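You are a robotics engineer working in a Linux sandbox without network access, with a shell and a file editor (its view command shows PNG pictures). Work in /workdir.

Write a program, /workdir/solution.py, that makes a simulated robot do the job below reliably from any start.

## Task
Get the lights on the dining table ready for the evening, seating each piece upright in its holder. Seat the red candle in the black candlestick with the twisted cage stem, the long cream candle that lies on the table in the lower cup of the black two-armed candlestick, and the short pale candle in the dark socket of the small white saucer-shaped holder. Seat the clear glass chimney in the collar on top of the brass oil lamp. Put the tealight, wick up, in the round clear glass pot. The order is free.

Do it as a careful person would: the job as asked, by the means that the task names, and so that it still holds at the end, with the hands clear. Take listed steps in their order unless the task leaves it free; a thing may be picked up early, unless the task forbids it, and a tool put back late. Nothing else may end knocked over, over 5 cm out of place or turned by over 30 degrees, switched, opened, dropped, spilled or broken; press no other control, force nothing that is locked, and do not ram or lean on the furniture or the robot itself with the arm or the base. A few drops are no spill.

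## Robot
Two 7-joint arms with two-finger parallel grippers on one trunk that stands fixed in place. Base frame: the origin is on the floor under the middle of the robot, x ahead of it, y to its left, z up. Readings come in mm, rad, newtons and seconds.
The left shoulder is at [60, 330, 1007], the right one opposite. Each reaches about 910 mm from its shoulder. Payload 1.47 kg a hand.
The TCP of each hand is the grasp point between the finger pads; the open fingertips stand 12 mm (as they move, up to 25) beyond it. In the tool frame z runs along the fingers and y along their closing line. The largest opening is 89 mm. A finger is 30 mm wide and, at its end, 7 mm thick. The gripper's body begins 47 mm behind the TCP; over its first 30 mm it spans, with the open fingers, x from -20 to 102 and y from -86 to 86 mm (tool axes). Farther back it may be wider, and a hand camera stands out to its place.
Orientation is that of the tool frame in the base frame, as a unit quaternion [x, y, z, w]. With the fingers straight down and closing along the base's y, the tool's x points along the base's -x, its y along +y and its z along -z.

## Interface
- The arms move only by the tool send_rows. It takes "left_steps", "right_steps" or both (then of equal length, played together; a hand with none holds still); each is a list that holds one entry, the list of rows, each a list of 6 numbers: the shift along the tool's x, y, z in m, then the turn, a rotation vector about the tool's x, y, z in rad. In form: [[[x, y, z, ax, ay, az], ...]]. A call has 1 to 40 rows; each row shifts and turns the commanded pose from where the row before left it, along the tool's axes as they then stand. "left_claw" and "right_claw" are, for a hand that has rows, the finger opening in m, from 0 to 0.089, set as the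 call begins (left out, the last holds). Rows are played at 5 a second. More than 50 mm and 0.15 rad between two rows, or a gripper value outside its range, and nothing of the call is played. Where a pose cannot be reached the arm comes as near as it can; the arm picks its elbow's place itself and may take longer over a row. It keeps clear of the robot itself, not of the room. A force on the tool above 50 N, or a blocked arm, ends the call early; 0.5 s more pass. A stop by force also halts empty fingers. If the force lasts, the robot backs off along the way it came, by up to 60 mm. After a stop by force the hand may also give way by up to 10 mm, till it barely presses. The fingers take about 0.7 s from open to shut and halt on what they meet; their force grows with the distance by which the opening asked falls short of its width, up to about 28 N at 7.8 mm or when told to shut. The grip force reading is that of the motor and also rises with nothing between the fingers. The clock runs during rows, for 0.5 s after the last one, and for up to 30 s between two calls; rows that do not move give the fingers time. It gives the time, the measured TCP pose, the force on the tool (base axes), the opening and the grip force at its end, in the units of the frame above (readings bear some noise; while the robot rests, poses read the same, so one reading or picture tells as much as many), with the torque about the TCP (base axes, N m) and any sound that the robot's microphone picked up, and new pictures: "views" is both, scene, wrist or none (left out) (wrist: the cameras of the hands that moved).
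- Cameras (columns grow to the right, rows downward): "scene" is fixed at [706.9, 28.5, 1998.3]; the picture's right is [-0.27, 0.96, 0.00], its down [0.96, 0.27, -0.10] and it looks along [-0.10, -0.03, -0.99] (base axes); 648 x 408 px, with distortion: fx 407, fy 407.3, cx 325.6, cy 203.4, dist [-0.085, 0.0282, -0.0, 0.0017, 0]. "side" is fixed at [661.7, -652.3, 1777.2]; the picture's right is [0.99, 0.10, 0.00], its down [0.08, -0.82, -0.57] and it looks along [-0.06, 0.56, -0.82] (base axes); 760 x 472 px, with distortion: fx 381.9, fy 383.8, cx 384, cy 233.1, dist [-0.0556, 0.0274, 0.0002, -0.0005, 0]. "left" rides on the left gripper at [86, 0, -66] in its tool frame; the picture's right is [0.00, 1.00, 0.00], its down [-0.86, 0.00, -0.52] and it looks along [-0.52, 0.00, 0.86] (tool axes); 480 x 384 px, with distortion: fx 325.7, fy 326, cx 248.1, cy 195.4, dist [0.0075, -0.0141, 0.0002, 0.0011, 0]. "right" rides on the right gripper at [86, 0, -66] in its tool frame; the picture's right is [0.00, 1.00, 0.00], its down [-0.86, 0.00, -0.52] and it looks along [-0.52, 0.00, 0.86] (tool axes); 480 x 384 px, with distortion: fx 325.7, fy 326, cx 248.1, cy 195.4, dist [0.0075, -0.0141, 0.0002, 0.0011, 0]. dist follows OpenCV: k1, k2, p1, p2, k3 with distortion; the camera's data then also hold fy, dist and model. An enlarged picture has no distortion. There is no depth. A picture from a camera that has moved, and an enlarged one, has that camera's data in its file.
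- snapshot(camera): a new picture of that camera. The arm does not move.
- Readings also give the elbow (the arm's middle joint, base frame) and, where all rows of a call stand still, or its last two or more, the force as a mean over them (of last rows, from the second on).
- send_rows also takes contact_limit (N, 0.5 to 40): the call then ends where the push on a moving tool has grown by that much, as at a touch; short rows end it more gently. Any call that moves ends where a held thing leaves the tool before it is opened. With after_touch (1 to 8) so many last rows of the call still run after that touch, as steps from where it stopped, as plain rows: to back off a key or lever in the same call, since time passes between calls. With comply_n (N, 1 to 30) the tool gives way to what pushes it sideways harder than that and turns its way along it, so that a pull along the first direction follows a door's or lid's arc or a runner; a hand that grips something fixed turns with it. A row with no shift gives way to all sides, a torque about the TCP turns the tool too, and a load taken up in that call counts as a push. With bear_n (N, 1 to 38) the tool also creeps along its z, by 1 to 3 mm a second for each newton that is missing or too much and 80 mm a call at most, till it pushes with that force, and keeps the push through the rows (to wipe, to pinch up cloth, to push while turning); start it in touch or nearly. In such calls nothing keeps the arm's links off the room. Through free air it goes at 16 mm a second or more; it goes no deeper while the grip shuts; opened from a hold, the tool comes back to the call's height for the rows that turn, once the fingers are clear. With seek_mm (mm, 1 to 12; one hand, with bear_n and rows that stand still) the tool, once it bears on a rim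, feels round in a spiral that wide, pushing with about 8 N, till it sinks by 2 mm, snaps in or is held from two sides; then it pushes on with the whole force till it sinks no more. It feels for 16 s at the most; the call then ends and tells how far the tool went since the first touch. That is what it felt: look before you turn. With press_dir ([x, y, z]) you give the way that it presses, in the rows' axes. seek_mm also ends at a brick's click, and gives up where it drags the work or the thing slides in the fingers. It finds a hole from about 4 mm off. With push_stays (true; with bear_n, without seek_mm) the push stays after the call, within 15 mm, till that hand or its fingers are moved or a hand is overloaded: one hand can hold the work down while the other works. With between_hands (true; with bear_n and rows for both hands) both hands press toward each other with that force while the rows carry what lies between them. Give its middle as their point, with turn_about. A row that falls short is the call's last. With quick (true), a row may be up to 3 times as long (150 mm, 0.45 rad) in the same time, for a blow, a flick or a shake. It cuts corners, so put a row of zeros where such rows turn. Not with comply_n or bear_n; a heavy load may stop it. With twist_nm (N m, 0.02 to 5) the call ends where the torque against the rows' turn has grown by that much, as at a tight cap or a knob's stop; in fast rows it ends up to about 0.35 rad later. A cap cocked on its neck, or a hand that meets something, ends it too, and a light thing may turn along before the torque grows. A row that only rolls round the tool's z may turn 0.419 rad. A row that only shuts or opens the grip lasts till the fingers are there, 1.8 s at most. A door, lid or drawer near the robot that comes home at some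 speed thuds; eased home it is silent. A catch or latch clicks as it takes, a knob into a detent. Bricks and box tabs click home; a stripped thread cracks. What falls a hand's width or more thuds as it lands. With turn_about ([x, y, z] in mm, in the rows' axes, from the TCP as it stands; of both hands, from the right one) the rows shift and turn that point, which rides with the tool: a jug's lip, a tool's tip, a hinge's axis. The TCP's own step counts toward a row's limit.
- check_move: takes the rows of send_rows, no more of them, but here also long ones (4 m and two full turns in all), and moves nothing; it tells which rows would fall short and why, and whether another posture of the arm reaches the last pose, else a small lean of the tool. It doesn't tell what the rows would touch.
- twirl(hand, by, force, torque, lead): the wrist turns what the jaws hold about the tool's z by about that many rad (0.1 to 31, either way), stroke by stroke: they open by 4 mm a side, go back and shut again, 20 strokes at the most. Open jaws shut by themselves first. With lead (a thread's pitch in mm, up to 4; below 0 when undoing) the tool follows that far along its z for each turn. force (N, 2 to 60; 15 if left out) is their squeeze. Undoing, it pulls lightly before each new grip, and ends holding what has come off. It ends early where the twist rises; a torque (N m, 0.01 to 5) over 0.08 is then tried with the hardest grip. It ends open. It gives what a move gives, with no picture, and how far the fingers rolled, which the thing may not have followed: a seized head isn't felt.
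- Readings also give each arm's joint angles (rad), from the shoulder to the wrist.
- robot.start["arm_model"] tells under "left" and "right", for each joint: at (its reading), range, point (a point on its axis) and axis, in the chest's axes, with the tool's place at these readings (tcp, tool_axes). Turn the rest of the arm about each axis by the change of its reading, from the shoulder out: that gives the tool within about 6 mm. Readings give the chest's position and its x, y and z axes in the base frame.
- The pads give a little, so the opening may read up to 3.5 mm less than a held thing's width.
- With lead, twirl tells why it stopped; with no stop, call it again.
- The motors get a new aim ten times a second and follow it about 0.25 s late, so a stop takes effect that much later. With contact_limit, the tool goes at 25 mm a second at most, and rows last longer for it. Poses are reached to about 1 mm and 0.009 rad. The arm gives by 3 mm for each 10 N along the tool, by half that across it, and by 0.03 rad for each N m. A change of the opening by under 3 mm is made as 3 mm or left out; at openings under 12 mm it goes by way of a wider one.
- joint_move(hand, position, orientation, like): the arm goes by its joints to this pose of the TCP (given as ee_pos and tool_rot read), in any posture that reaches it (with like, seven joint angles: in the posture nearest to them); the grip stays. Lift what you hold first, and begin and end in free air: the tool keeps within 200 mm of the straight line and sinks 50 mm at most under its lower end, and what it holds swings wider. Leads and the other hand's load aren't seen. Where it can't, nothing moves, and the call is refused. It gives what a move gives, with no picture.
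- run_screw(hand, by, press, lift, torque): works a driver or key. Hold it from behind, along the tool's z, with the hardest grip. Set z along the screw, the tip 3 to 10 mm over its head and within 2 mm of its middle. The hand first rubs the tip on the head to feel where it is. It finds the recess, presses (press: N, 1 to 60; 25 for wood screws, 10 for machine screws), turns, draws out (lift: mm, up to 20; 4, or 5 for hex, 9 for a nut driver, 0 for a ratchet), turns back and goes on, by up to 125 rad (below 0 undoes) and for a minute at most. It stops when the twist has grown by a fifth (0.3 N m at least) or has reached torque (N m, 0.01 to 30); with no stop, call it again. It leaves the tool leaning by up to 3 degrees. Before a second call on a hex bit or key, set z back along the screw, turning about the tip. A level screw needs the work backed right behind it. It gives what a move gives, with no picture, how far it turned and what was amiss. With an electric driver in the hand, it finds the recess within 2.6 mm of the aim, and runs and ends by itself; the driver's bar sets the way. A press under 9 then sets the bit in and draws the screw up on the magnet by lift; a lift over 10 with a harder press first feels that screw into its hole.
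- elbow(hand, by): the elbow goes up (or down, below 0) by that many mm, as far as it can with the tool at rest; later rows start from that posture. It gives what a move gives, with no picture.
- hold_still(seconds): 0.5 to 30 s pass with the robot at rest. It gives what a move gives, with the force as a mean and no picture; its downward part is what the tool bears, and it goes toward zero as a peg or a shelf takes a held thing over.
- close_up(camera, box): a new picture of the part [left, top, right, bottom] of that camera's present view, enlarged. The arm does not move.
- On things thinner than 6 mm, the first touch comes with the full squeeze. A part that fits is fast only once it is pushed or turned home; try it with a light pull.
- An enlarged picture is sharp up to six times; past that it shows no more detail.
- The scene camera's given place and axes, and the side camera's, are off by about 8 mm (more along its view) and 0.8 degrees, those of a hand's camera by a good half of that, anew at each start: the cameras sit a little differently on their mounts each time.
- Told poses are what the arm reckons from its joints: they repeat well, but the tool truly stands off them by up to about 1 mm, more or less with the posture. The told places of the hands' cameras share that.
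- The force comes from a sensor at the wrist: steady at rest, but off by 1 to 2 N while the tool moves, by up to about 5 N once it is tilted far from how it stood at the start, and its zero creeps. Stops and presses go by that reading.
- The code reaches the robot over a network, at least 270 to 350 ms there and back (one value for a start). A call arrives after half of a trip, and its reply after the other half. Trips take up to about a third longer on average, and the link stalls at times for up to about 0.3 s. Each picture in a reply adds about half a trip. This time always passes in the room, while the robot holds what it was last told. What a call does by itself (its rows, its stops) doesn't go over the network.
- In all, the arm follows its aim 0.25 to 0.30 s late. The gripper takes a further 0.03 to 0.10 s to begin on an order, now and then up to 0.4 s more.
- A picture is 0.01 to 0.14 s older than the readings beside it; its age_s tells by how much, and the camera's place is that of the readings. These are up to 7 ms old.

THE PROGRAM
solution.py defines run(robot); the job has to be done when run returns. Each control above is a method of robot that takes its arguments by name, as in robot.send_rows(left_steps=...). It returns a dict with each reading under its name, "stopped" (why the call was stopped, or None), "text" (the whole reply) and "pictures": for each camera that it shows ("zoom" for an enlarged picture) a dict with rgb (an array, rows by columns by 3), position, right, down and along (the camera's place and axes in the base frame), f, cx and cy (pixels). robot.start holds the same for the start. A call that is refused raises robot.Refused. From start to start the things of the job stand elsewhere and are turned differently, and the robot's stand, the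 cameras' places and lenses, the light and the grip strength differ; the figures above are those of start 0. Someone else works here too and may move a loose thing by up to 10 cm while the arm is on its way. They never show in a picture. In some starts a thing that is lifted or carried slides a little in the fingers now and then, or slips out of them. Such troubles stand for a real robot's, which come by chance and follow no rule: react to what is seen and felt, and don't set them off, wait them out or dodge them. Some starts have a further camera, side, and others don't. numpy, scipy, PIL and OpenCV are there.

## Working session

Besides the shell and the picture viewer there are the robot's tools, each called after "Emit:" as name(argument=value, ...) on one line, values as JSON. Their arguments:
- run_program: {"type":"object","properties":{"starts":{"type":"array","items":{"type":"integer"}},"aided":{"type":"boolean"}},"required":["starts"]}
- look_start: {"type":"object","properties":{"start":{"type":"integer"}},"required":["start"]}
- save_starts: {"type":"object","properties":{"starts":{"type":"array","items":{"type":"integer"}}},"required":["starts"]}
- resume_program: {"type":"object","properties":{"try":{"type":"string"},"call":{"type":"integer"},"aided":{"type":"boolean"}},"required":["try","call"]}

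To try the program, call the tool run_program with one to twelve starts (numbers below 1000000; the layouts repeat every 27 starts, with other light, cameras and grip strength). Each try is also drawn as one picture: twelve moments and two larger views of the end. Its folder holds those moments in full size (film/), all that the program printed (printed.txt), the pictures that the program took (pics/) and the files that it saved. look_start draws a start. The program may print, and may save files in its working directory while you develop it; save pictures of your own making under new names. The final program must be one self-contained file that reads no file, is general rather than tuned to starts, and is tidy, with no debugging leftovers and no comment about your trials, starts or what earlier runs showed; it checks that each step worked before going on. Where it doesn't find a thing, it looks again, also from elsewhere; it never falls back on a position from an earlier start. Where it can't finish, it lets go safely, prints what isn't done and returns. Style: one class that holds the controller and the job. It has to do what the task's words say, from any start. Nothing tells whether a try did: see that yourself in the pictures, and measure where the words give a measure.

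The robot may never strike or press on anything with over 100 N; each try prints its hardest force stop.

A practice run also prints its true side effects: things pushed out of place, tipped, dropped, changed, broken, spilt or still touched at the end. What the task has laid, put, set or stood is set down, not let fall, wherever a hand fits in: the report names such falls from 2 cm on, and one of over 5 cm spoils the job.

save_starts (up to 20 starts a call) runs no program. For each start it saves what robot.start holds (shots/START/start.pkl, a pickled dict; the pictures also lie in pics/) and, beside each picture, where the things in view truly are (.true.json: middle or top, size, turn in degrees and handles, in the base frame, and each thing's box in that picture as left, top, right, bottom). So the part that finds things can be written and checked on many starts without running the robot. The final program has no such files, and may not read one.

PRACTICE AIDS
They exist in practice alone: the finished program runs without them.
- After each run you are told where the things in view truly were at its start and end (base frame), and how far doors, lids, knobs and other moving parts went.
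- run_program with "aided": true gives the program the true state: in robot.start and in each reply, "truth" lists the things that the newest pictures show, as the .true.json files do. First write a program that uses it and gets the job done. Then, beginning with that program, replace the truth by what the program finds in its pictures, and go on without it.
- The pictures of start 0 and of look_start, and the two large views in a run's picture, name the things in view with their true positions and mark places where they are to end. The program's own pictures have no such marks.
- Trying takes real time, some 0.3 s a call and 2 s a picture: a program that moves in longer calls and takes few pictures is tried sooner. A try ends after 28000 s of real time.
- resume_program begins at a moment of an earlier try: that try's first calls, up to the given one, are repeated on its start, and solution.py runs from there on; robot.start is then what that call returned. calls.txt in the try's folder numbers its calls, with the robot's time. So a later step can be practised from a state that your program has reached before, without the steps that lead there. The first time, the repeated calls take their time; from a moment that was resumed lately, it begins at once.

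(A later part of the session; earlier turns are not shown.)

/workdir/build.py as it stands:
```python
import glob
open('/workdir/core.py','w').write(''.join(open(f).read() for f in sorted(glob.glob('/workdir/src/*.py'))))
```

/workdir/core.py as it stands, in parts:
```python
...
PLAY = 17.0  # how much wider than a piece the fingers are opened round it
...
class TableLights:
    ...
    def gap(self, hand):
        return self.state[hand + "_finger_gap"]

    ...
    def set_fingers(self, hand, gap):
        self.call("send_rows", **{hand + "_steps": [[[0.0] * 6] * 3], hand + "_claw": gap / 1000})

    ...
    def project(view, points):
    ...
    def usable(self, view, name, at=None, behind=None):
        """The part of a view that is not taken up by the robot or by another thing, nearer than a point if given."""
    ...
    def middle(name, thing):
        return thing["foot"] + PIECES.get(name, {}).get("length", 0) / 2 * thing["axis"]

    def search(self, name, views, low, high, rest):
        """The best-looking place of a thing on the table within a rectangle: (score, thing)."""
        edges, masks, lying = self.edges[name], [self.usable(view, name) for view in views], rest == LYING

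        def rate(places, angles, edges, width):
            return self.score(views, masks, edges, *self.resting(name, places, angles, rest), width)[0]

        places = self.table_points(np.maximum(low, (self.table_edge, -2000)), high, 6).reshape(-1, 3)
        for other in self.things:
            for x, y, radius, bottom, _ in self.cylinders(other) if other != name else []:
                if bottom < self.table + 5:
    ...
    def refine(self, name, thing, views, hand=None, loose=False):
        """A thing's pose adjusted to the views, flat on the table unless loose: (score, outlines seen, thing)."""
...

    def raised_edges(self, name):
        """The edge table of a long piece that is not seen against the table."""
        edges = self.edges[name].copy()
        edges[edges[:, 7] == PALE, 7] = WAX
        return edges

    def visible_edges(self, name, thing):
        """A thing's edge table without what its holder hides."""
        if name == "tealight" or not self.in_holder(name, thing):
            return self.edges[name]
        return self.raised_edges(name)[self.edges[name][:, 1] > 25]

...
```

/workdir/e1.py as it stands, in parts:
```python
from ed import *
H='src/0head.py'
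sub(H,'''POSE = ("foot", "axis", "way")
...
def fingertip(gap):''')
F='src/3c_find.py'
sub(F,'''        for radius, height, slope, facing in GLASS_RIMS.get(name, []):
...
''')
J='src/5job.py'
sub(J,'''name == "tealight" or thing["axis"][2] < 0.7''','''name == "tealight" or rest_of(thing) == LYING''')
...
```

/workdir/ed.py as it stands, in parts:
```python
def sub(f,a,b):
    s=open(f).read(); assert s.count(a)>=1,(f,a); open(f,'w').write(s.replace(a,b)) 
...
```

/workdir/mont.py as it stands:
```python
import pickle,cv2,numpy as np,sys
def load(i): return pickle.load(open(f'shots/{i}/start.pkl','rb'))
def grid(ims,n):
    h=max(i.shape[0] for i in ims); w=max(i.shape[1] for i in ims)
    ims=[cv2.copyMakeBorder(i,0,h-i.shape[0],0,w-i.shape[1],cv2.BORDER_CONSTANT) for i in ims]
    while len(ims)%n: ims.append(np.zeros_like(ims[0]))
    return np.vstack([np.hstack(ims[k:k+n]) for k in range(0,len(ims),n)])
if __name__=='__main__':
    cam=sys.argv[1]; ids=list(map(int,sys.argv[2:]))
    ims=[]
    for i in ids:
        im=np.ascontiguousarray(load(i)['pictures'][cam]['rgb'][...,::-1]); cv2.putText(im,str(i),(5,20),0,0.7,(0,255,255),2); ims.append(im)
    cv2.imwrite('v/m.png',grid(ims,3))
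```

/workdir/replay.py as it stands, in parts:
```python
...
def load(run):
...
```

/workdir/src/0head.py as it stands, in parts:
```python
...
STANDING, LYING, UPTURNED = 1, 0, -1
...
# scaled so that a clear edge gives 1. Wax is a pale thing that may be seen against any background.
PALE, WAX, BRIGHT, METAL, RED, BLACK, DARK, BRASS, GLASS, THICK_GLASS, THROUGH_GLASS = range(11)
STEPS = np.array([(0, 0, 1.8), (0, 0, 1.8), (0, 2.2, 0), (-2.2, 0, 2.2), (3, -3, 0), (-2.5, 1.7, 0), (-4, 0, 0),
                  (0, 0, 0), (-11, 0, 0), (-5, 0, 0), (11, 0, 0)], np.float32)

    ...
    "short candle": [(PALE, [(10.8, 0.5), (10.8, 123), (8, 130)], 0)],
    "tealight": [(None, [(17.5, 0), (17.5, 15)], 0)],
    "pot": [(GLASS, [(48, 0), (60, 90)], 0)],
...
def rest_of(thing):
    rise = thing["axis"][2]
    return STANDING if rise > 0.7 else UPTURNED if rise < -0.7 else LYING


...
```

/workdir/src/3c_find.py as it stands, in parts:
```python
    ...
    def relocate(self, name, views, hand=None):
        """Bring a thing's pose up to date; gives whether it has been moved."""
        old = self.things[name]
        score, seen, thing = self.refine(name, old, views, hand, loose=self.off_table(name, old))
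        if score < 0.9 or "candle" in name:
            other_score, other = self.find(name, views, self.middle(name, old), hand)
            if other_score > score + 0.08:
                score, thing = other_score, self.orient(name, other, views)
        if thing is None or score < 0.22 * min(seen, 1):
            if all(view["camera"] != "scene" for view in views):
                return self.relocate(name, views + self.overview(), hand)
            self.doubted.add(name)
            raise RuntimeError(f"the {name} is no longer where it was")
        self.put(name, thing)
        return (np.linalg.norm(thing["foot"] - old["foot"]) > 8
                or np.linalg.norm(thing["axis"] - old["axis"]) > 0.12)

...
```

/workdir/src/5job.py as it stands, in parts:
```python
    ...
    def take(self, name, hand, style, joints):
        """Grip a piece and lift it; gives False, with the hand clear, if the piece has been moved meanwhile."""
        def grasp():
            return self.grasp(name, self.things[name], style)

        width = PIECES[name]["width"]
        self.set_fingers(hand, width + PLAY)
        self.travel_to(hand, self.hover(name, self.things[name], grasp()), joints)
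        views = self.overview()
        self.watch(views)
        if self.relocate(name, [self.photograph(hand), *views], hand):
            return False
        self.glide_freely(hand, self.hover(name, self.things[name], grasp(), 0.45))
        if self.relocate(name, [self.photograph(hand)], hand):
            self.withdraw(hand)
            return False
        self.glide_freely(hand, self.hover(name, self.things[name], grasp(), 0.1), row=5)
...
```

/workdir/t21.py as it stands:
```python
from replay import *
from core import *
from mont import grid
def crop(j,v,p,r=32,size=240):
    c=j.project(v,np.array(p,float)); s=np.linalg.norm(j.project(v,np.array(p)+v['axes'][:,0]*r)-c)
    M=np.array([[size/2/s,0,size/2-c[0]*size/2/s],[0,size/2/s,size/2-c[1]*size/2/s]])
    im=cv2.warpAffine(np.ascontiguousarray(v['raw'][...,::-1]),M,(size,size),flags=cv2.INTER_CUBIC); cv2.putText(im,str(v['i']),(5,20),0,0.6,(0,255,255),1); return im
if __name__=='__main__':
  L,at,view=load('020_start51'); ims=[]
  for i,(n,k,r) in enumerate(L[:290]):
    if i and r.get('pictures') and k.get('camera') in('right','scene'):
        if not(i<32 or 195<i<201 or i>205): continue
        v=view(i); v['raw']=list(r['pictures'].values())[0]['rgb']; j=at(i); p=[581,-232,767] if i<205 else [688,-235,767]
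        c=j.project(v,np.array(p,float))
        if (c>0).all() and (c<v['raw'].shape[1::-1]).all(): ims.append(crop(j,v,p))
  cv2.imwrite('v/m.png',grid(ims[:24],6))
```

```bash
cd /workdir && cat src/2move.py src/3a_view.py
```

```text
    # ---------------------------------------------------------------- moving

    def call(self, control, **arguments):
        """Use one of the robot's controls and keep its readings."""
        try:
            reply = getattr(self.robot, control)(**arguments)
        except self.robot.Refused as refusal:
            raise RuntimeError(f"{control} was refused: {refusal}") from refusal
        self.state.update(reply)
        return reply

    def check_hold(self, hand):
        """Notice when the load has left the fingers."""
        load = self.held[hand]
        if load and self.gap(hand) < 0.5 * load["width"]:
            self.held[hand] = None
            self.things.pop(load["name"])
            self.doubted.add(load["name"])
            raise RuntimeError(f"the {load['name']} slipped out of the fingers")

    def travel(self, hand, goal, pose=None):
        """Go through free air to these joint angles, ending exactly at the pose if one is given."""
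        for margin, over_table in ((30, True), (15, True), (20, False), (8, False)):
            path = self.find_path(hand, goal, margin, over_table)
            if path is not None:
                break
        else:
            raise RuntimeError(f"there is no free way for the {hand} arm")
        splits = 0
        while path:
            tcp, tool = (part[0] for part in self.forward(hand, path[0])[:2])
            if pose is not None and len(path) == 1:
                tcp, tool = pose
            try:
                reply = self.call("joint_move", hand=hand, position=tcp.tolist(), like=path[0].tolist(),
                                  orientation=Rotation.from_matrix(tool).as_quat().tolist())
            except RuntimeError:
                if splits == 6:
                    raise
                splits += 1
                path.insert(0, (self.joints(hand) + path[0]) / 2)
                continue
            path.pop(0)
            self.check_hold(hand)
            if reply["stopped"]:
                raise RuntimeError(f"the {hand} arm was stopped: {reply['stopped']}")

    def travel_to(self, hand, pose, near):
        """Go through free air to a pose, in the posture that is nearest to these joint angles."""
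        joints, cost = self.inverse(hand, pose[0][None], pose[1][None], [near])
        if not np.isfinite(cost[0]):
            raise RuntimeError(f"the {hand} arm cannot reach its goal")
        self.travel(hand, joints[0], pose)

    def shift(self, hand, legs, twist=(0, 0, 0), **options):
        """Move the tool by (vector, row length) legs while it turns by a base-frame rotation vector."""
        axes = self.pose(hand)[1]
        steps = []
        for vector, row in legs:
            count = int(np.ceil(max(np.linalg.norm(vector) / row, np.linalg.norm(twist) / len(legs) / 0.08, 1)))
            steps += [np.asarray(vector, float) / count] * count
        turn = axes.T @ twist / len(steps)
        rows = []
        for step in steps:
            rows.append([*(axes.T @ step / 1000).tolist(), *turn.tolist()])
            axes = axes @ turned(turn)
        for first in range(0, len(rows), 40):
            reply = self.call("send_rows", **{hand + "_steps": [rows[first:first + 40]]}, **options)
            self.check_hold(hand)
            if reply["stopped"]:
                return reply["stopped"]
        return None

    def glide(self, hand, pose, row=20.0, **options):
        """Move the tool straight to a pose; gives the reason if it was stopped."""
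        tcp, axes = self.pose(hand)
        twist = Rotation.from_matrix(pose[1] @ axes.T).as_rotvec()
        return self.shift(hand, [(pose[0] - tcp, row)], twist, **options)

    def glide_freely(self, hand, pose, row=12.0):
        """Glide where nothing should be in the way."""
        stopped = self.glide(hand, pose, row, contact_limit=8)
        if stopped:
            raise RuntimeError(f"the {hand} hand met something: {stopped}")

    def set_fingers(self, hand, gap):
        self.call("send_rows", **{hand + "_steps": [[[0.0] * 6] * 3], hand + "_claw": gap / 1000})

    def park(self, hand):
        goal = REST + [-0.15, 0, 0, 0, 0, 0, 0]
        goal[6] = np.clip(self.joints(hand)[6], -2, 2)
        if np.abs(self.joints(hand) - goal).max() > 0.1:
            self.travel(hand, goal)

    # ---------------------------------------------------------------- pictures

    def make_view(self, camera, picture):
        """A picture with its lens, its told place and the pixels that the robot itself hides."""
        left, _, right = np.linalg.svd(np.column_stack([picture[key] for key in ("right", "down", "along")]))
        rgb = cv2.GaussianBlur(picture["rgb"].astype(np.float32), (0, 0), 0.7)
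        view = dict(camera=camera, told=(np.array(picture["position"], float), left @ right), rgb=rgb,
                    focal=np.array([picture["f"], picture.get("fy", picture["f"])]),
                    centre=np.array([picture["cx"], picture["cy"]]), dist=picture.get("dist", np.zeros(5)),
                    log=np.log(rgb + 6), hidden=np.zeros(rgb.shape[:2], np.uint8),
                    loads={load["name"]: self.carried(hand) for hand, load in self.held.items() if load})
        view = self.corrected(view, self.mounts[camera])
        for hand in HANDS:
            if hand == camera:
                self.hide_fingers(view, hand)
                continue
            centres, radii = self.arm_spheres(hand, self.joints(hand), self.gap(hand), None)
            for centre, radius in zip(centres[0], radii):
                if (centre - view["at"]) @ view["axes"][:, 2] > 2 * radius:
                    self.paint(view, view["hidden"], centre + 1.15 * radius * self.ring(12) @ view["axes"].T)
        return view

    @staticmethod
    def corrected(view, mount):
        """The view with the camera shifted and turned from its told place, along its own axes."""
        at, axes = view["told"]
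        return dict(view, at=at + axes @ mount[:3], axes=axes @ turned(mount[3:]))

    @staticmethod
    def tool_of(view):
        at, axes = view["told"]
        axes = axes @ LENS_AXES.T
        return at - axes @ LENS, axes

    @staticmethod
    def ring(count):
        angles = np.arange(count) * 2 * np.pi / count
        return np.column_stack([np.cos(angles), np.sin(angles), np.zeros(count)])

    @staticmethod
    def project(view, points):
        local = (points - view["at"]) @ view["axes"]
        flat = local[..., :2] / np.maximum(local[..., 2:], 5)
        if np.any(view["dist"]):
            k1, k2, p1, p2 = view["dist"][:4]
            square = np.minimum((flat ** 2).sum(-1, keepdims=True), 1.5)
            flat = flat * (1 + k1 * square + k2 * square ** 2 + 2 * flat.clip(-2, 2) @ [[p2], [p1]]) + square * [p2, p1]
        return flat * view["focal"] + view["centre"]

    def paint(self, view, mask, points):
        """Mark the convex hull of these points in a mask."""
        points = points[(points - view["at"]) @ view["axes"][:, 2] > 10]
        if len(points) > 2:
            pixels = self.project(view, points).clip(-3000, 3000).round().astype(np.int32)
            cv2.fillConvexPoly(mask, cv2.convexHull(pixels), 1)

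    def hide_fingers(self, view, hand):
        tcp, axes = self.tool_of(view)
        side, tip = self.gap(hand) / 2, fingertip(self.gap(hand))
        for sign in (1, -1):
            for ends in (((tip + 1.5, 9), (tip - 40, 15)), ((tip - 30, 24), (tip - 62, 48))):
                corners = [(x, sign * (side + y), z) for z, thick in ends for x in (-17, 17) for y in (-1, thick)]
                self.paint(view, view["hidden"], tcp + np.array(corners) @ axes.T)

    def photograph(self, camera, around=None):
        """A new view from a camera, enlarged to the part that holds these points if any are given."""
        if around is None:
            picture = self.call("snapshot", camera=camera)["pictures"][camera]
        else:
            whole = self.lenses[camera]
            if camera in HANDS:
                tcp, axes = self.pose(camera)
                whole = self.corrected(dict(whole, told=(tcp + axes @ LENS, axes @ LENS_AXES)), self.mounts[camera])
            size = np.array(whole["rgb"].shape[1::-1])
            pixels = self.project(whole, np.array(around)).clip(0, size)
            half = np.maximum(np.ptp(pixels, axis=0) / 2, size / 10)
            middle = ((pixels.min(0) + pixels.max(0)) / 2).clip(half, size - half)
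            box = [int(edge) for edge in (*(middle - half), *(middle + half))]
            picture = self.call("close_up", camera=camera, box=box)["pictures"]["zoom"]
        view = self.make_view(camera, picture)
        if camera in HANDS:
            tcp, axes = self.tool_of(view)
            twist = Rotation.from_matrix(axes) * Rotation.from_quat(self.state[camera + "_tool_rot"]).inv()
            self.bias[camera] = (tcp - self.state[camera + "_ee_pos"], twist.as_matrix())
        return view

    @staticmethod
    def sample(image, pixels):
        """The image's values at an array of pixel places."""
        flat = pixels.reshape(-1, 2).astype(np.float32)
        padded = np.resize(flat, (len(flat) // 1024 + 1, 1024, 2))
        values = cv2.remap(image, padded, None, cv2.INTER_LINEAR, borderMode=cv2.BORDER_CONSTANT)
        return values.reshape(-1, *image.shape[2:])[:len(flat)].reshape(pixels.shape[:-1] + image.shape[2:])

    def table_points(self, low, high, step):
        x, y = np.meshgrid(np.arange(low[0], high[0], step), np.arange(low[1], high[1], step), indexing="ij")
        return np.stack([x, y, np.full(x.shape, self.table)], -1)
```

```bash
cd /workdir && cat > t24.py <<'EOF'
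from t21 import *
ims=[]
for run,rng,p in (('021_start56',(121,163),[580,-300,779]),('021_start54',(126,200),[583,-342,778])):
  L,at,view=load(run); n0=len(ims)
  for i,(n,k,r) in enumerate(L):
    if i and isinstance(r,dict) and r.get('pictures') and rng[0]<=i<=rng[1] and k.get('camera') in('right','scene'):
        v=view(i); v['raw']=list(r['pictures'].values())[0]['rgb']; j=at(i)
        c=j.project(v,np.array(p,float))
        if (c>0).all() and (c<v['raw'].shape[1::-1]).all() and len(ims)-n0<12: ims.append(crop(j,v,p,40,220))
cv2.imwrite('v/m.png',grid(ims[:24],6))
EOF
python3 t24.py
```

```text
(no output)
```

View /workdir/v/m.png

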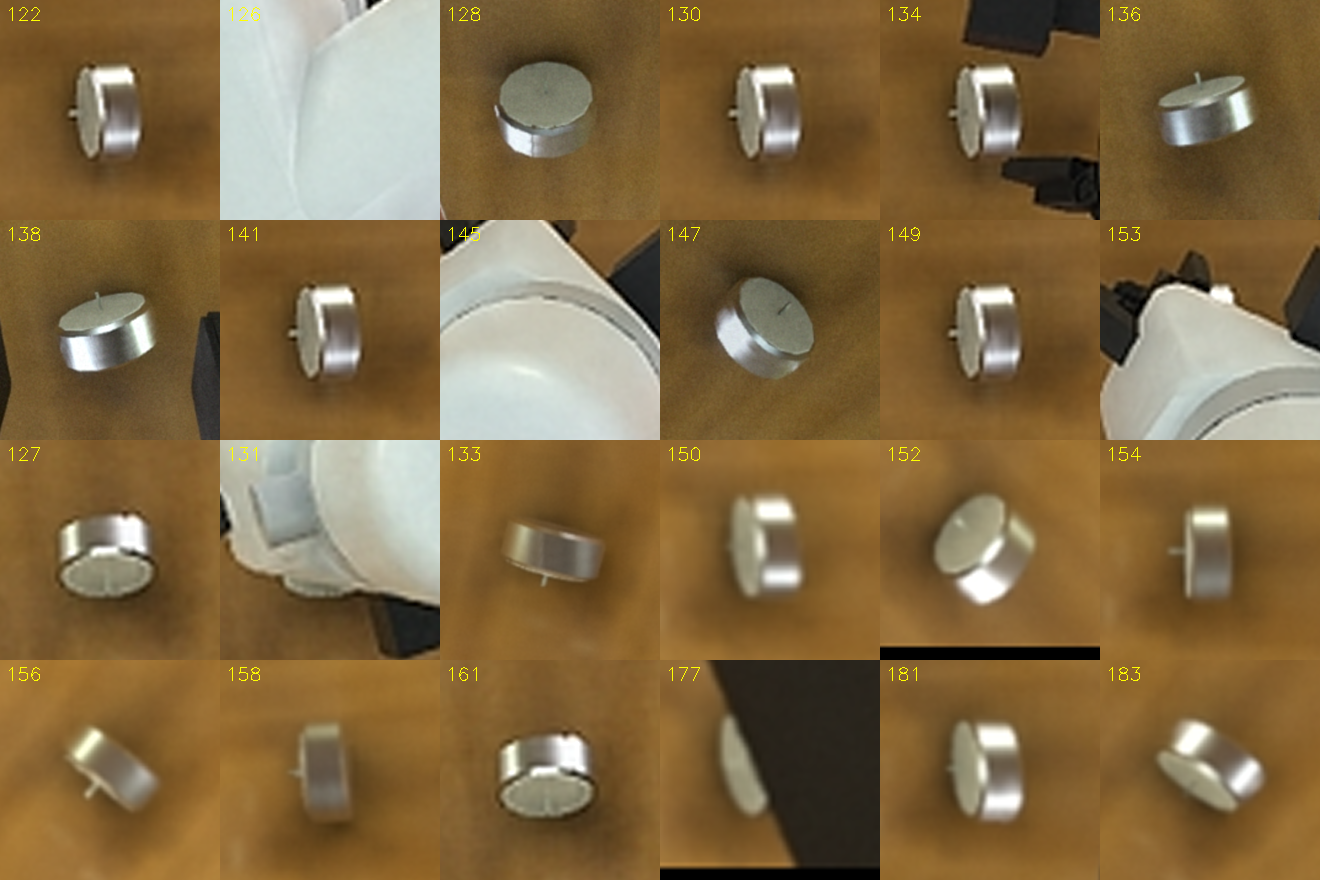

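```bash
cd /workdir && cat ed.py && cat t23.py && cp core.py core_v21.py && python3 - <<'EOF'
from ed import *
import inspect
print(inspect.signature(sub))
EOF
```

```text
def sub(f,a,b):
    s=open(f).read(); assert s.count(a)>=1,(f,a); open(f,'w').write(s.replace(a,b)) 
def between(f,a,b,new):
    s=open(f).read(); i=s.index(a); k=s.index(b,i) if b else len(s); open(f,'w').write(s[:i]+new+s[k:])
from replay import *
from core import *
import time
np.set_printoptions(precision=2,suppress=True,linewidth=200)
L,at,view=load('020_start51'); j=at(234)
vs=[view(i) for i in range(208,235) if L[i][2].get('pictures')]
for rest in (1,-1,0):
    t=time.time(); print(rest,j.search('tealight',vs,(j.table_edge,-600),(j.table_edge+500,560),rest),time.time()-t)
s,th=j.find('tealight',vs); print(s,th); j.things['tealight']=th
for k in range(3):
  t=time.time(); p=j.plan_relay('tealight',th); print(p,time.time()-t)
  r=j.plan_rest(p[1],j.load_in('tealight',th,j.grasp('tealight',th,p[2])),p[3]); print(r); th=j.things['tealight']=r[1]
  if rest_of(th)==1: break
j=at(30); vs=[view(i) for i in range(1,31) if L[i][2].get('pictures')]; j.things=at(40).things; j.mounts=at(40).mounts; vs=[j.corrected(v,j.mounts[v['camera']]) for v in vs]
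for rest in (1,-1,0):
    t=time.time(); print(rest,j.search('tealight',vs,(j.table_edge,-600),(j.table_edge+500,560),rest),time.time()-t)
(f, a, b)
```

```bash
cd /workdir && python3 - <<'EOF'
from ed import *
sub('src/0head.py','PALE, WAX, BRIGHT, METAL, RED, BLACK, DARK, BRASS, GLASS, THICK_GLASS, THROUGH_GLASS = range(11)',
 'PALE, WAX, BRIGHT, METAL, GREY, RED, BLACK, DARK, BRASS, GLASS, THICK_GLASS, THROUGH_GLASS = range(12)')
sub('src/0head.py','''STEPS = np.array([(0, 0, 1.8), (0, 0, 1.8), (0, 2.2, 0), (-2.2, 0, 2.2), (3, -3, 0), (-2.5, 1.7, 0), (-4, 0, 0),
                  (0, 0, 0), (-11, 0, 0), (-5, 0, 0), (11, 0, 0)], np.float32)''',
'''STEPS = np.array([(0, 0, 1.8), (0, 0, 1.8), (0, 2.2, 0), (-2.2, 0, 2.2), (-2.2, 0, 2.2), (3, -3, 0), (-2.5, 1.7, 0),
                  (-4, 0, 0), (0, 0, 0), (-11, 0, 0), (-5, 0, 0), (11, 0, 0)], np.float32)''')
sub('src/0head.py','"tealight": [(None, [(17.5, 0), (17.5, 15)], 0)],','"tealight": [(GREY, [(18, 0), (18, 15)], 0)],')
sub('src/3c_find.py','edges, masks, lying = self.edges[name], [self.usable(view, name) for view in views], rest == LYING',
 'edges, masks, lying = self.resting_edges(name, rest), [self.usable(view, name) for view in views], rest == LYING')
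sub('src/3c_find.py','''    def raised_edges(self, name):''','''    def resting_edges(self, name, rest):
        """A thing's edge table; the tealight's side mirrors the table unless it is on edge, so its face must do."""
        edges = self.edges[name]
        return edges[(edges[:, 7] == GREY) == (rest == LYING)] if name == "tealight" else edges

    def raised_edges(self, name):''')
sub('src/3c_find.py','''            return self.edges[name]
        return self.raised''','''            return self.resting_edges(name, rest_of(thing))
        return self.raised''')
EOF
python3 build.py; grep -n "self.edges" core.py
cat > t25.py <<'EOF'
from replay import *
from core import *
import sys
np.set_printoptions(precision=2,suppress=True,linewidth=200)
def truth(L,i):
    for k in range(i,0,-1):
        r=L[k][2]
        if isinstance(r,dict):
            for t in r.get('truth') or []:
                if 'tealight' in t['name'] and 'top' not in t and t['size'][0]<60: return np.array(t['centre'],float),t.get('tilt',0),t.get('yaw',0)
for run in sys.argv[1:]:
    L,at,view=load(run); pics=[i for i,(n,k,r) in enumerate(L) if i and isinstance(r,dict) and r.get('pictures')]
    groups=[]
    for i in pics:
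        if groups and (i-groups[-1][-1]<=1): groups[-1].append(i)
        else: groups.append([i])
    merged=[]
    for g in groups:
        if merged and len(g)<=3 and L[g[0]-1][0]=='joint_move' and g[0]-merged[-1][-1]<=5 and at(g[0]).gap('left')>85 and at(g[0]).gap('right')>85 and 'tealight' in at(g[0]).doubted: merged[-1]+=g
        else: merged.append(g)
    for g in merged[1:]:
        j=at(g[-1])
        if any(j.held.values()) or 'pot' not in j.things: continue
        vs=[view(i) for i in g]; p,tilt,yaw=truth(L,g[-1]); hand=next((v['camera'] for v in vs if v['camera']!='scene'),None) if len(g)<4 else None
        low,high=((j.table_edge,-600),(j.table_edge+500,560)) if len(g)>4 else (p[:2]-125,p[:2]+125)
        out=[]
        for rest in (1,-1,0):
            sc,th=j.search('tealight',vs,low,high,rest)
            if th is None: continue
            sc2,seen,th=j.refine('tealight',th,vs,hand)
            out.append(f"{rest:2}: {sc:.2f} {sc2:.2f} s{seen:.1f} e{np.linalg.norm(j.middle('tealight',th)-p):4.0f}"+(f" y{(np.degrees(np.arctan2(th['axis'][1],th['axis'][0]))-yaw)%180:4.0f}" if rest==0 else ''))
        print(run[-2:],g[0],''.join(v['camera'][0] for v in vs),tilt,'|',' | '.join(out),flush=True)
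EOF
timeout 550 python3 t25.py 021_start56 021_start54
```

```text
137:        self.edges = {name: self.edge_points(name) for name in SHAPES}
971:        edges = self.edges[name]
976:        edges = self.edges[name].copy()
984:        return self.raised_edges(name)[self.edges[name][:, 1] > 25]
1164:        edges, stand, top = self.raised_edges(name), self.things[holder], self.edges[holder]
56 29 ssss 0 |  1: 0.52 0.53 s2.0 e  11 | -1: 0.33 0.22 s2.0 e   9 |  0: 0.52 0.50 s2.0 e  11 y  79
56 36 ssr 0 |  1: 0.99 1.00 s1.8 e   0 | -1: 0.48 0.10 s1.8 e   1 |  0: 0.75 0.59 s1.3 e  11 y  30
56 40 r 0 |  1: 1.00 1.00 s1.0 e   1 | -1: 0.49 0.20 s1.0 e   1 |  0: 0.70 0.70 s1.0 e  11 y  29
56 53 ss 90 |  1: 0.59 0.59 s1.0 e  12 | -1: 0.57 0.50 s1.0 e  12 |  0: 0.98 0.84 s1.0 e   3 y  89
56 57 ssr 90 |  1: 0.36 0.36 s1.2 e  80 | -1: 0.27 0.17 s2.0 e  12 |  0: 0.39 0.34 s2.0 e   3 y 105
56 61 r 90 |  1: 0.41 0.41 s1.0 e  36 | -1: 0.33 0.33 s1.0 e  36 |  0: 0.44 0.44 s0.9 e  27 y  15
56 76 l 180 |  1: 0.12 0.12 s0.5 e 121 | -1: 0.08 0.08 s0.5 e 140 |  0: 0.09 0.09 s0.7 e 154 y 158
56 78 l 180 |  1: 0.11 0.11 s1.0 e 111 | -1: 0.12 0.12 s0.5 e 166 |  0: 0.11 0.11 s1.0 e 123 y  32
56 80 l 180 |  1: 0.00 0.00 s0.0 e 147 | -1: 0.00 0.00 s0.0 e 147 |  0: 0.00 0.00 s0.0 e 147 y  18
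56 82 l 180 |  1: 0.00 0.00 s0.0 e 147 | -1: 0.00 0.00 s0.0 e 147 |  0: 0.00 0.00 s0.0 e 147 y  18
56 84 lrrrrr 180 |  1: 0.37 0.37 s2.0 e 540 | -1: 0.79 0.87 s5.0 e   1 |  0: 0.54 0.57 s5.0 e  11 y 112
56 100 ssss 180 |  1: 0.30 0.22 s2.0 e   3 | -1: 0.95 0.89 s2.0 e   2 |  0: 1.00 1.00 s2.0 e  11 y  45
56 106 ssr 180 |  1: 0.30 0.24 s1.5 e   1 | -1: 0.89 0.96 s1.4 e   1 |  0: 0.65 0.66 s1.5 e  11 y 138
56 110 r 180 |  1: 0.43 0.43 s0.6 e  69 | -1: 0.96 1.00 s1.0 e   1 |  0: 0.57 0.57 s1.0 e  11 y 175
56 122 ss 90 |  1: 0.59 0.59 s1.0 e  13 | -1: 0.53 0.53 s1.0 e  13 |  0: 0.96 0.81 s1.0 e   3 y  91
56 126 ssr 90 |  1: 0.86 0.83 s1.0 e  13 | -1: 0.59 0.59 s1.0 e  24 |  0: 0.93 0.86 s1.0 e   3 y 117
56 130 ss 90 |  1: 0.60 0.60 s1.0 e  13 | -1: 0.53 0.50 s1.0 e  13 |  0: 0.96 0.80 s1.0 e   3 y  91
56 134 ssr 90 |  1: 0.48 0.47 s1.5 e  14 | -1: 0.47 0.39 s1.6 e  15 |  0: 0.82 0.80 s1.7 e   2 y  85
56 138 r 90 |  1: 0.69 0.69 s1.0 e  13 | -1: 0.40 0.40 s1.0 e  13 |  0: 0.77 0.73 s1.0 e   3 y 105
56 141 ss 90 |  1: 0.60 0.60 s1.0 e  13 | -1: 0.53 0.53 s1.0 e  13 |  0: 0.96 0.81 s1.0 e   3 y  91
56 145 ssr 90 |  1: 0.64 0.64 s1.0 e  13 | -1: 0.55 0.55 s1.0 e  19 |  0: 0.91 0.83 s1.0 e   2 y  96
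56 149 ss 90 |  1: 0.59 0.59 s1.0 e  13 | -1: 0.53 0.53 s1.0 e  13 |  0: 0.96 0.81 s1.0 e   3 y  91
56 153 ssr 90 |  1: 0.47 0.47 s1.0 e  13 | -1: 0.42 0.42 s1.0 e  13 |  0: 0.95 0.91 s1.0 e   2 y  86
56 157 ss 90 |  1: 0.60 0.60 s1.0 e  13 | -1: 0.53 0.47 s1.0 e  13 |  0: 0.96 0.80 s1.0 e   3 y  91
56 161 ssr 90 |  1: 0.65 0.54 s1.0 e  13 | -1: 0.59 0.43 s1.0 e  19 |  0: 0.82 0.72 s1.0 e   3 y 140
56 167 l 90 |  1: 0.10 0.10 s0.5 e 128 | -1: 0.05 0.05 s0.4 e 155 |  0: 0.10 0.10 s0.5 e 119 y   9
56 169 l 90 |  1: 0.08 0.08 s0.7 e 128 | -1: 0.06 0.06 s0.4 e 140 |  0: 0.07 0.07 s0.5 e 129 y  37
56 171 l 90 |  1: 0.00 0.00 s0.0 e 147 | -1: 0.00 0.00 s0.0 e 147 |  0: 0.00 0.00 s0.0 e 147 y 177
56 173 l 90 |  1: 0.00 0.00 s0.0 e 147 | -1: 0.00 0.00 s0.0 e 147 |  0: 0.00 0.00 s0.0 e 147 y 177
56 175 lrrrrrsslllllrrrrrsslllllrrrrrss 90 |  1: 0.32 0.32 s16.0 e  13 | -1: 0.47 0.49 s16.0 e  13 |  0: 0.77 0.77 s15.6 e   1 y  90
54 29 ssss 0 |  1: 0.42 0.38 s2.0 e  30 | -1: 0.25 0.17 s2.0 e   3 |  0: 0.51 0.51 s2.0 e  28 y   9
54 36 ssr 0 |  1: 0.95 0.96 s1.8 e   2 | -1: 0.46 0.31 s1.8 e   3 |  0: 0.75 0.76 s1.4 e  11 y  75
54 40 r 0 |  1: 1.00 1.00 s1.0 e   2 | -1: 0.55 0.29 s1.0 e   3 |  0: 0.63 0.63 s1.0 e  11 y 155
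54 51 l 180 |  1: 0.00 0.00 s0.0 e 147 | -1: 0.00 0.00 s0.0 e 147 |  0: 0.00 0.00 s0.0 e 147 y  91
54 53 l 180 |  1: 0.00 0.00 s0.0 e 147 | -1: 0.00 0.00 s0.0 e 147 |  0: 0.00 0.00 s0.0 e 147 y  91
54 55 l 180 |  1: 0.00 0.00 s0.0 e 147 | -1: 0.00 0.00 s0.0 e 147 |  0: 0.00 0.00 s0.0 e 147 y  91
54 57 l 180 |  1: 0.00 0.00 s0.0 e 147 | -1: 0.00 0.00 s0.0 e 147 |  0: 0.00 0.00 s0.0 e 147 y  91
54 59 lrrrrrsslllllrrrrr 180 |  1: 0.27 0.28 s4.8 e 478 | -1: 0.80 0.86 s10.7 e   3 |  0: 0.58 0.59 s8.5 e   9 y  61
54 103 ssss 180 |  1: 0.52 0.53 s2.0 e   4 | -1: 0.82 0.86 s2.0 e   4 |  0: 0.95 0.96 s2.0 e   9 y   1
54 111 ssr 180 |  1: 0.32 0.32 s1.3 e   5 | -1: 0.81 0.94 s1.3 e   3 |  0: 0.56 0.56 s1.1 e  10 y  58
54 115 r 180 |  1: 0.39 0.39 s1.0 e   3 | -1: 0.96 0.87 s1.0 e   3 |  0: 0.58 0.58 s1.0 e   8 y 111
54 127 ss 90 |  1: 0.90 0.91 s1.0 e  13 | -1: 0.80 0.75 s1.0 e  13 |  0: 0.99 0.93 s1.0 e   2 y  92
54 131 ssr 90 |  1: 0.33 0.33 s1.0 e  15 | -1: 0.52 0.52 s1.0 e  14 |  0: 0.81 0.81 s1.0 e   2 y  99
54 137 l 90 |  1: 0.05 0.05 s0.4 e 178 | -1: 0.06 0.06 s0.3 e 177 |  0: 0.05 0.05 s0.4 e 178 y 162
54 139 l 90 |  1: 0.00 0.00 s0.0 e 149 | -1: 0.00 0.00 s0.0 e 149 |  0: 0.00 0.00 s0.0 e 149 y 178
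54 141 l 90 |  1: 0.00 0.00 s0.0 e 149 | -1: 0.00 0.00 s0.0 e 149 |  0: 0.00 0.00 s0.0 e 149 y 178
54 143 l 90 |  1: 0.00 0.00 s0.0 e 149 | -1: 0.00 0.00 s0.0 e 149 |  0: 0.00 0.00 s0.0 e 149 y 178
54 145 lrrrrrsslllllrrrrr 90 |  1: 0.49 0.49 s8.5 e  13 | -1: 0.56 0.55 s8.4 e  13 |  0: 0.88 0.93 s7.8 e   2 y  92
54 187 ssss 90 |  1: 0.90 0.91 s2.0 e  13 | -1: 0.78 0.73 s2.0 e  13 |  0: 0.99 0.94 s2.0 e   2 y  93
54 193 ssr 90 |  1: 0.32 0.32 s1.0 e  14 | -1: 0.56 0.56 s1.0 e  14 |  0: 0.88 0.80 s1.0 e   2 y  91
54 197 r 90 |  1: 0.36 0.36 s0.8 e 148 | -1: 0.54 0.54 s1.0 e  14 |  0: 0.63 0.64 s1.0 e   3 y  92
54 200 ss 90 |  1: 0.91 0.91 s1.0 e  13 | -1: 0.78 0.74 s1.0 e  13 |  0: 0.99 0.93 s1.0 e   2 y  92
54 204 ssr 90 |  1: 0.32 0.32 s1.0 e  15 | -1: 0.52 0.52 s1.0 e  14 |  0: 0.88 0.81 s1.0 e   2 y  90
54 210 l 90 |  1: 0.00 0.00 s0.0 e 149 | -1: 0.04 0.04 s0.3 e 178 |  0: 0.05 0.05 s0.3 e 176 y 162
54 212 l 90 |  1: 0.00 0.00 s0.0 e 149 | -1: 0.00 0.00 s0.0 e 149 |  0: 0.00 0.00 s0.0 e 149 y 178
54 214 l 90 |  1: 0.00 0.00 s0.0 e 149 | -1: 0.00 0.00 s0.0 e 149 |  0: 0.00 0.00 s0.0 e 149 y 178
54 216 l 90 |  1: 0.00 0.00 s0.0 e 149 | -1: 0.00 0.00 s0.0 e 149 |  0: 0.00 0.00 s0.0 e 149 y 178
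54 218 lrrrrrsslllllrrrrr 90 |  1: 0.49 0.50 s8.5 e  13 | -1: 0.57 0.55 s8.4 e  13 |  0: 0.89 0.94 s7.9 e   2 y  91
54 260 ssss 90 |  1: 0.91 0.91 s2.0 e  13 | -1: 0.79 0.71 s2.0 e  13 |  0: 0.98 0.94 s2.0 e   2 y  94
54 266 ssr 90 |  1: 0.33 0.33 s1.0 e  14 | -1: 0.56 0.56 s1.0 e  14 |  0: 0.91 0.79 s1.0 e   3 y  94
54 270 r 90 |  1: 0.37 0.37 s0.8 e 148 | -1: 0.54 0.54 s1.0 e  14 |  0: 0.63 0.67 s1.0 e   3 y  91
```

```bash
cd /workdir && python3 - <<'EOF'
from ed import *
sub('src/3c_find.py','''            if other_score > score + 0.08:
                score, thing''','''            apart = other and np.linalg.norm(self.middle(name, other) - self.middle(name, old)) > 16
            if other_score > score + (0.08 if apart else 0.25):
                score, thing''')
sub('src/5job.py','''            self.set_fingers(hand, width + PLAY)
            raise RuntimeError(f"the fingers did not get''','''            self.set_fingers(hand, width + PLAY)
            self.doubted.add(name)
            raise RuntimeError(f"the fingers did not get''')
EOF
python3 build.py; cat mode.txt; cat solution.py; sed -n 1,60p src/1kin.py
```

```text
Flip
import sys; sys.path.insert(0,'/workdir')
from dev import run
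    # ---------------------------------------------------------------- kinematics

    def read_arm(self, hand):
        model = self.state["arm_model"][hand]
        chest = np.array(self.state["chest position"])
        axes = np.array(self.state["chest axes"]).T
        return dict(at=np.array(model["at"]), range=np.array(model["range"]),
                    point=np.array(model["point"]) @ axes.T + chest,
                    axis=unit(np.array(model["axis"]) @ axes.T),
                    tcp=axes @ model["tcp"] + chest, tool=axes @ np.array(model["tool_axes"]).T)

    def forward(self, hand, joints):
        """TCP, tool axes, joint points and joint axes for rows of joint angles."""
        arm = self.arms[hand]
        joints = np.atleast_2d(joints)
        turn, shift = np.tile(np.eye(3), (len(joints), 1, 1)), np.zeros((len(joints), 3))
        points, axes = [], []
        for point, axis, angle in zip(arm["point"], arm["axis"], (joints - arm["at"]).T):
            points.append(turn @ point + shift)
            axes.append(turn @ axis)
            turn = turn @ turned(angle[:, None] * axis)
            shift = points[-1] - turn @ point
        return turn @ arm["tcp"] + shift, turn @ arm["tool"], np.stack(points, 1), np.stack(axes, 1)

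    def inverse(self, hand, place, axes, seeds, steps=60):
        """Joint angles for rows of poses, and for each a cost that is infinite where it is out of reach."""
        low, high = self.arms[hand]["range"].T
        joints = np.array(seeds, float)
        for step in range(steps + 1):
            tcp, tool, points, hinges = self.forward(hand, joints)
            twist = Rotation.from_matrix(axes @ tool.transpose(0, 2, 1)).as_rotvec()
            error = np.hstack([(place - tcp) / 300, twist])
            jacobian = np.concatenate([np.cross(hinges, tcp[:, None] - points) / 300, hinges], 2)
            square = jacobian.transpose(0, 2, 1) @ jacobian
            cramp = np.maximum(joints - high + 0.45, 0) - np.maximum(low + 0.45 - joints, 0)
            if step == steps:
                break
            drift = -0.6 * cramp - (joints - REST) * [0.02, 0.03, 0.02, 0, 0.01, 0, 0]
            drift *= step < steps - 10
            wanted = error - np.einsum("nij,ni->nj", jacobian, drift)
            change = drift + (jacobian @ np.linalg.solve(square + 1e-3 * np.eye(6), wanted[..., None]))[..., 0]
            change /= np.maximum(1, np.abs(change).max(1, keepdims=True) / 0.35)
            joints = np.clip(joints + change, low + 0.06, high - 0.06)
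        agility = np.sqrt(np.abs(np.linalg.eigvalsh(square)[:, 0]))
        cost = (12 * (cramp ** 2).sum(1) + 12 * np.maximum(0.2 - agility, 0)
                + ((joints - REST) ** 2) @ [0.08, 0.15, 0.08, 0, 0.05, 0, 0])
        return joints, np.where((np.linalg.norm(error, axis=1) < 2e-3) & (agility > 0.04), cost, np.inf)

    def joints(self, hand):
        return np.array(self.state[hand + "_joint angles"])

    def pose(self, hand):
        """The tool's pose, made to agree with the place given with the hand's last picture."""
        offset, twist = self.bias[hand]
        return (self.state[hand + "_ee_pos"] + offset,
                twist @ Rotation.from_quat(self.state[hand + "_tool_rot"]).as_matrix())

    def gap(self, hand):
        return self.state[hand + "_finger_gap"]
```

Emit:
run_program(starts=[54,56,57,59,51], aided=true)

```text
start 54: the program ran to its end; ended at 348 s after 172 calls; force stops 0; side effects: none; picture: runs/022_start54/film.png
truly, at the start (base frame, mm): spare candle middle [580.0, -20.0, 770.0], turned 180.0 degrees; twisted candlestick socket top [860.0, 300.0, 995.0], turned 180.0 degrees; spare candle middle [660.0, -100.0, 770.0], turned 180.0 degrees; twin candlestick low socket top [834.0, 118.0, 1006.0], turned 180.0 degrees; candle middle [590.0, 345.0, 770.0], turned 180.0 degrees; chamberstick socket top [710.0, 240.0, 772.0], turned 120.0 degrees; lamp chimney middle [647.0, 130.0, 845.0], turned -56.0 degrees; lamp gallery top [740.0, 0.0, 900.0], turned 180.0 degrees; tealight middle [764.0, -450.0, 767.0], turned 3.0 degrees; glass pot top [862.0, -274.0, 768.0], turned 130.0 degrees
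truly, at the end (base frame, mm): spare candle middle [580.0, -20.0, 770.0], turned 180.0 degrees; twisted candlestick socket top [860.0, 300.0, 995.0], turned 180.0 degrees; spare candle middle [660.0, -100.0, 770.0], turned 180.0 degrees; twin candlestick low socket top [834.0, 118.0, 1006.0], turned 180.0 degrees; candle middle [590.0, 345.0, 770.0], turned 180.0 degrees; chamberstick socket top [710.0, 240.0, 772.0], turned 120.0 degrees; lamp chimney middle [647.0, 130.0, 845.0], turned -56.0 degrees; lamp gallery top [740.0, 0.0, 900.0], turned 180.0 degrees; tealight middle [869.0, -276.0, 775.0], turned 78.0 degrees; glass pot top [861.0, -273.0, 768.0], turned 130.0 degrees
truly, parts that move: lamp wick wheel turns from 0 (shut) to 90 (open) degrees: 0 at the start, 0 to 0 on the way, 0 at the end
{'tealight'} (array([ 869., -276.,  775.]), 0, 78.0)

start 56: the program ran to its end; ended at 416 s after 211 calls; force stops 0; side effects: none; picture: runs/022_start56/film.png
truly, at the start (base frame, mm): spare candle middle [580.0, -20.0, 770.0], turned -180.0 degrees; twisted candlestick socket top [860.0, 300.0, 995.0], turned -180.0 degrees; spare candle middle [660.0, -100.0, 770.0], turned -180.0 degrees; twin candlestick low socket top [834.0, 118.0, 1006.0], turned 180.0 degrees; candle middle [590.0, 345.0, 770.0], turned -180.0 degrees; chamberstick socket top [710.0, 240.0, 772.0], turned 120.0 degrees; lamp chimney middle [693.0, 115.0, 845.0], turned -134.0 degrees; lamp gallery top [740.0, 0.0, 900.0], turned 180.0 degrees; tealight middle [599.0, -286.0, 767.0], turned 179.0 degrees; glass pot top [801.0, -354.0, 768.0], turned 9.0 degrees
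truly, at the end (base frame, mm): spare candle middle [580.0, -20.0, 770.0], turned -180.0 degrees; twisted candlestick socket top [860.0, 300.0, 995.0], turned -180.0 degrees; spare candle middle [660.0, -100.0, 770.0], turned -180.0 degrees; twin candlestick low socket top [834.0, 118.0, 1006.0], turned 180.0 degrees; candle middle [590.0, 345.0, 770.0], turned -180.0 degrees; chamberstick socket top [710.0, 240.0, 772.0], turned 120.0 degrees; lamp chimney middle [693.0, 115.0, 845.0], turned -134.0 degrees; lamp gallery top [740.0, 0.0, 900.0], turned 180.0 degrees; tealight middle [809.0, -355.0, 775.0], turned -150.0 degrees; glass pot top [801.0, -353.0, 768.0], turned 10.0 degrees
truly, parts that move: lamp wick wheel turns from 0 (shut) to 90 (open) degrees: 0 at the start, 0 to 0 on the way, 0 at the end
Setback: the tealight is no longer where it was
{'tealight'} (array([ 809., -355.,  775.]), 0, -150.0)

start 57: the program ran to its end; ended at 595 s after 281 calls; force stops 0; side effects: tealight tipped; picture: runs/022_start57/film.png
truly, at the start (base frame, mm): spare candle middle [630.0, 30.0, 770.0], turned 180.0 degrees; twisted candlestick socket top [910.0, 350.0, 995.0], turned 180.0 degrees; spare candle middle [710.0, -50.0, 770.0], turned 180.0 degrees; twin candlestick low socket top [884.0, 167.0, 1006.0], turned 180.0 degrees; candle middle [640.0, 395.0, 770.0], turned 180.0 degrees; chamberstick socket top [760.0, 290.0, 772.0], turned 120.0 degrees; lamp chimney middle [722.0, 174.0, 845.0], turned 99.0 degrees; lamp gallery top [790.0, 50.0, 900.0], turned 180.0 degrees; tealight middle [857.0, -319.0, 767.0], turned -141.0 degrees; glass pot top [860.0, -210.0, 768.0], turned 179.0 degrees
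truly, at the end (base frame, mm): spare candle middle [630.0, 30.0, 770.0], turned 180.0 degrees; twisted candlestick socket top [910.0, 350.0, 995.0], turned 180.0 degrees; spare candle middle [710.0, -50.0, 770.0], turned 180.0 degrees; twin candlestick low socket top [884.0, 167.0, 1006.0], turned 180.0 degrees; candle middle [640.0, 395.0, 770.0], turned 180.0 degrees; chamberstick socket top [760.0, 290.0, 772.0], turned 120.0 degrees; lamp chimney middle [722.0, 174.0, 845.0], turned 99.0 degrees; lamp gallery top [790.0, 50.0, 900.0], turned 180.0 degrees; tealight middle [635.0, -302.0, 778.0], turned -180.0 degrees; glass pot top [860.0, -210.0, 768.0], turned 179.0 degrees
truly, parts that move: lamp wick wheel turns from 0 (shut) to 90 (open) degrees: 0 at the start, 0 to 0 on the way, 0 at the end
Setback: the tealight slipped out of the fingers
set() (array([ 635., -302.,  778.]), 90, -180.0)

start 59: the program ran to its end; ended at 416 s after 213 calls; force stops 0; side effects: none; picture: runs/022_start59/film.png
truly, at the start (base frame, mm): spare candle middle [580.0, -20.0, 770.0], turned -180.0 degrees; twisted candlestick socket top [860.0, 300.0, 995.0], turned -180.0 degrees; spare candle middle [660.0, -100.0, 770.0], turned -180.0 degrees; twin candlestick low socket top [834.0, 118.0, 1006.0], turned 180.0 degrees; candle middle [590.0, 345.0, 770.0], turned -180.0 degrees; chamberstick socket top [710.0, 240.0, 772.0], turned 120.0 degrees; lamp chimney middle [557.0, 147.0, 845.0], turned -148.0 degrees; lamp gallery top [740.0, 0.0, 900.0], turned 180.0 degrees; tealight middle [715.0, -338.0, 767.0], turned 68.0 degrees; glass pot top [860.0, -372.0, 768.0], turned 170.0 degrees
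truly, at the end (base frame, mm): spare candle middle [580.0, -20.0, 770.0], turned -180.0 degrees; twisted candlestick socket top [860.0, 300.0, 995.0], turned -180.0 degrees; spare candle middle [660.0, -100.0, 770.0], turned -180.0 degrees; twin candlestick low socket top [834.0, 118.0, 1006.0], turned 180.0 degrees; candle middle [590.0, 345.0, 770.0], turned -180.0 degrees; chamberstick socket top [710.0, 240.0, 772.0], turned 120.0 degrees; lamp chimney middle [557.0, 147.0, 845.0], turned -148.0 degrees; lamp gallery top [740.0, 0.0, 900.0], turned 180.0 degrees; tealight middle [620.0, -299.0, 767.0], turned 140.0 degrees; glass pot top [860.0, -372.0, 768.0], turned 170.0 degrees
truly, parts that move: lamp wick wheel turns from 0 (shut) to 90 (open) degrees: 0 at the start, 0 to 0 on the way, 0 at the end
Setback: the tealight slipped out of the fingers
set() (array([ 620., -299.,  767.]), 0, 140.0)

start 51: the program ran to its end; ended at 347 s after 176 calls; force stops 0; side effects: none; picture: runs/022_start51/film.png
truly, at the start (base frame, mm): spare candle middle [580.0, 30.0, 770.0], turned 180.0 degrees; twisted candlestick socket top [860.0, 350.0, 995.0], turned 180.0 degrees; spare candle middle [660.0, -50.0, 770.0], turned 180.0 degrees; twin candlestick low socket top [834.0, 168.0, 1006.0], turned 180.0 degrees; candle middle [590.0, 395.0, 770.0], turned 180.0 degrees; chamberstick socket top [710.0, 290.0, 772.0], turned 120.0 degrees; lamp chimney middle [584.0, 245.0, 845.0], turned -102.0 degrees; lamp gallery top [740.0, 50.0, 900.0], turned 180.0 degrees; tealight middle [581.0, -232.0, 767.0], turned 88.0 degrees; glass pot top [861.0, -228.0, 768.0], turned -154.0 degrees
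truly, at the end (base frame, mm): spare candle middle [580.0, 30.0, 770.0], turned 180.0 degrees; twisted candlestick socket top [860.0, 350.0, 995.0], turned 180.0 degrees; spare candle middle [660.0, -50.0, 770.0], turned 180.0 degrees; twin candlestick low socket top [834.0, 168.0, 1006.0], turned 180.0 degrees; candle middle [590.0, 395.0, 770.0], turned 180.0 degrees; chamberstick socket top [710.0, 290.0, 772.0], turned 120.0 degrees; lamp chimney middle [584.0, 245.0, 845.0], turned -102.0 degrees; lamp gallery top [740.0, 50.0, 900.0], turned 180.0 degrees; tealight middle [870.0, -225.0, 775.0], turned -4.0 degrees; glass pot top [860.0, -227.0, 768.0], turned -154.0 degrees
truly, parts that move: lamp wick wheel turns from 0 (shut) to 90 (open) degrees: 0 at the start, 0 to 0 on the way, 0 at the end
Setback: the tealight slipped out of the fingers
{'tealight'} (array([ 870., -225.,  775.]), 0, -4.0)
```

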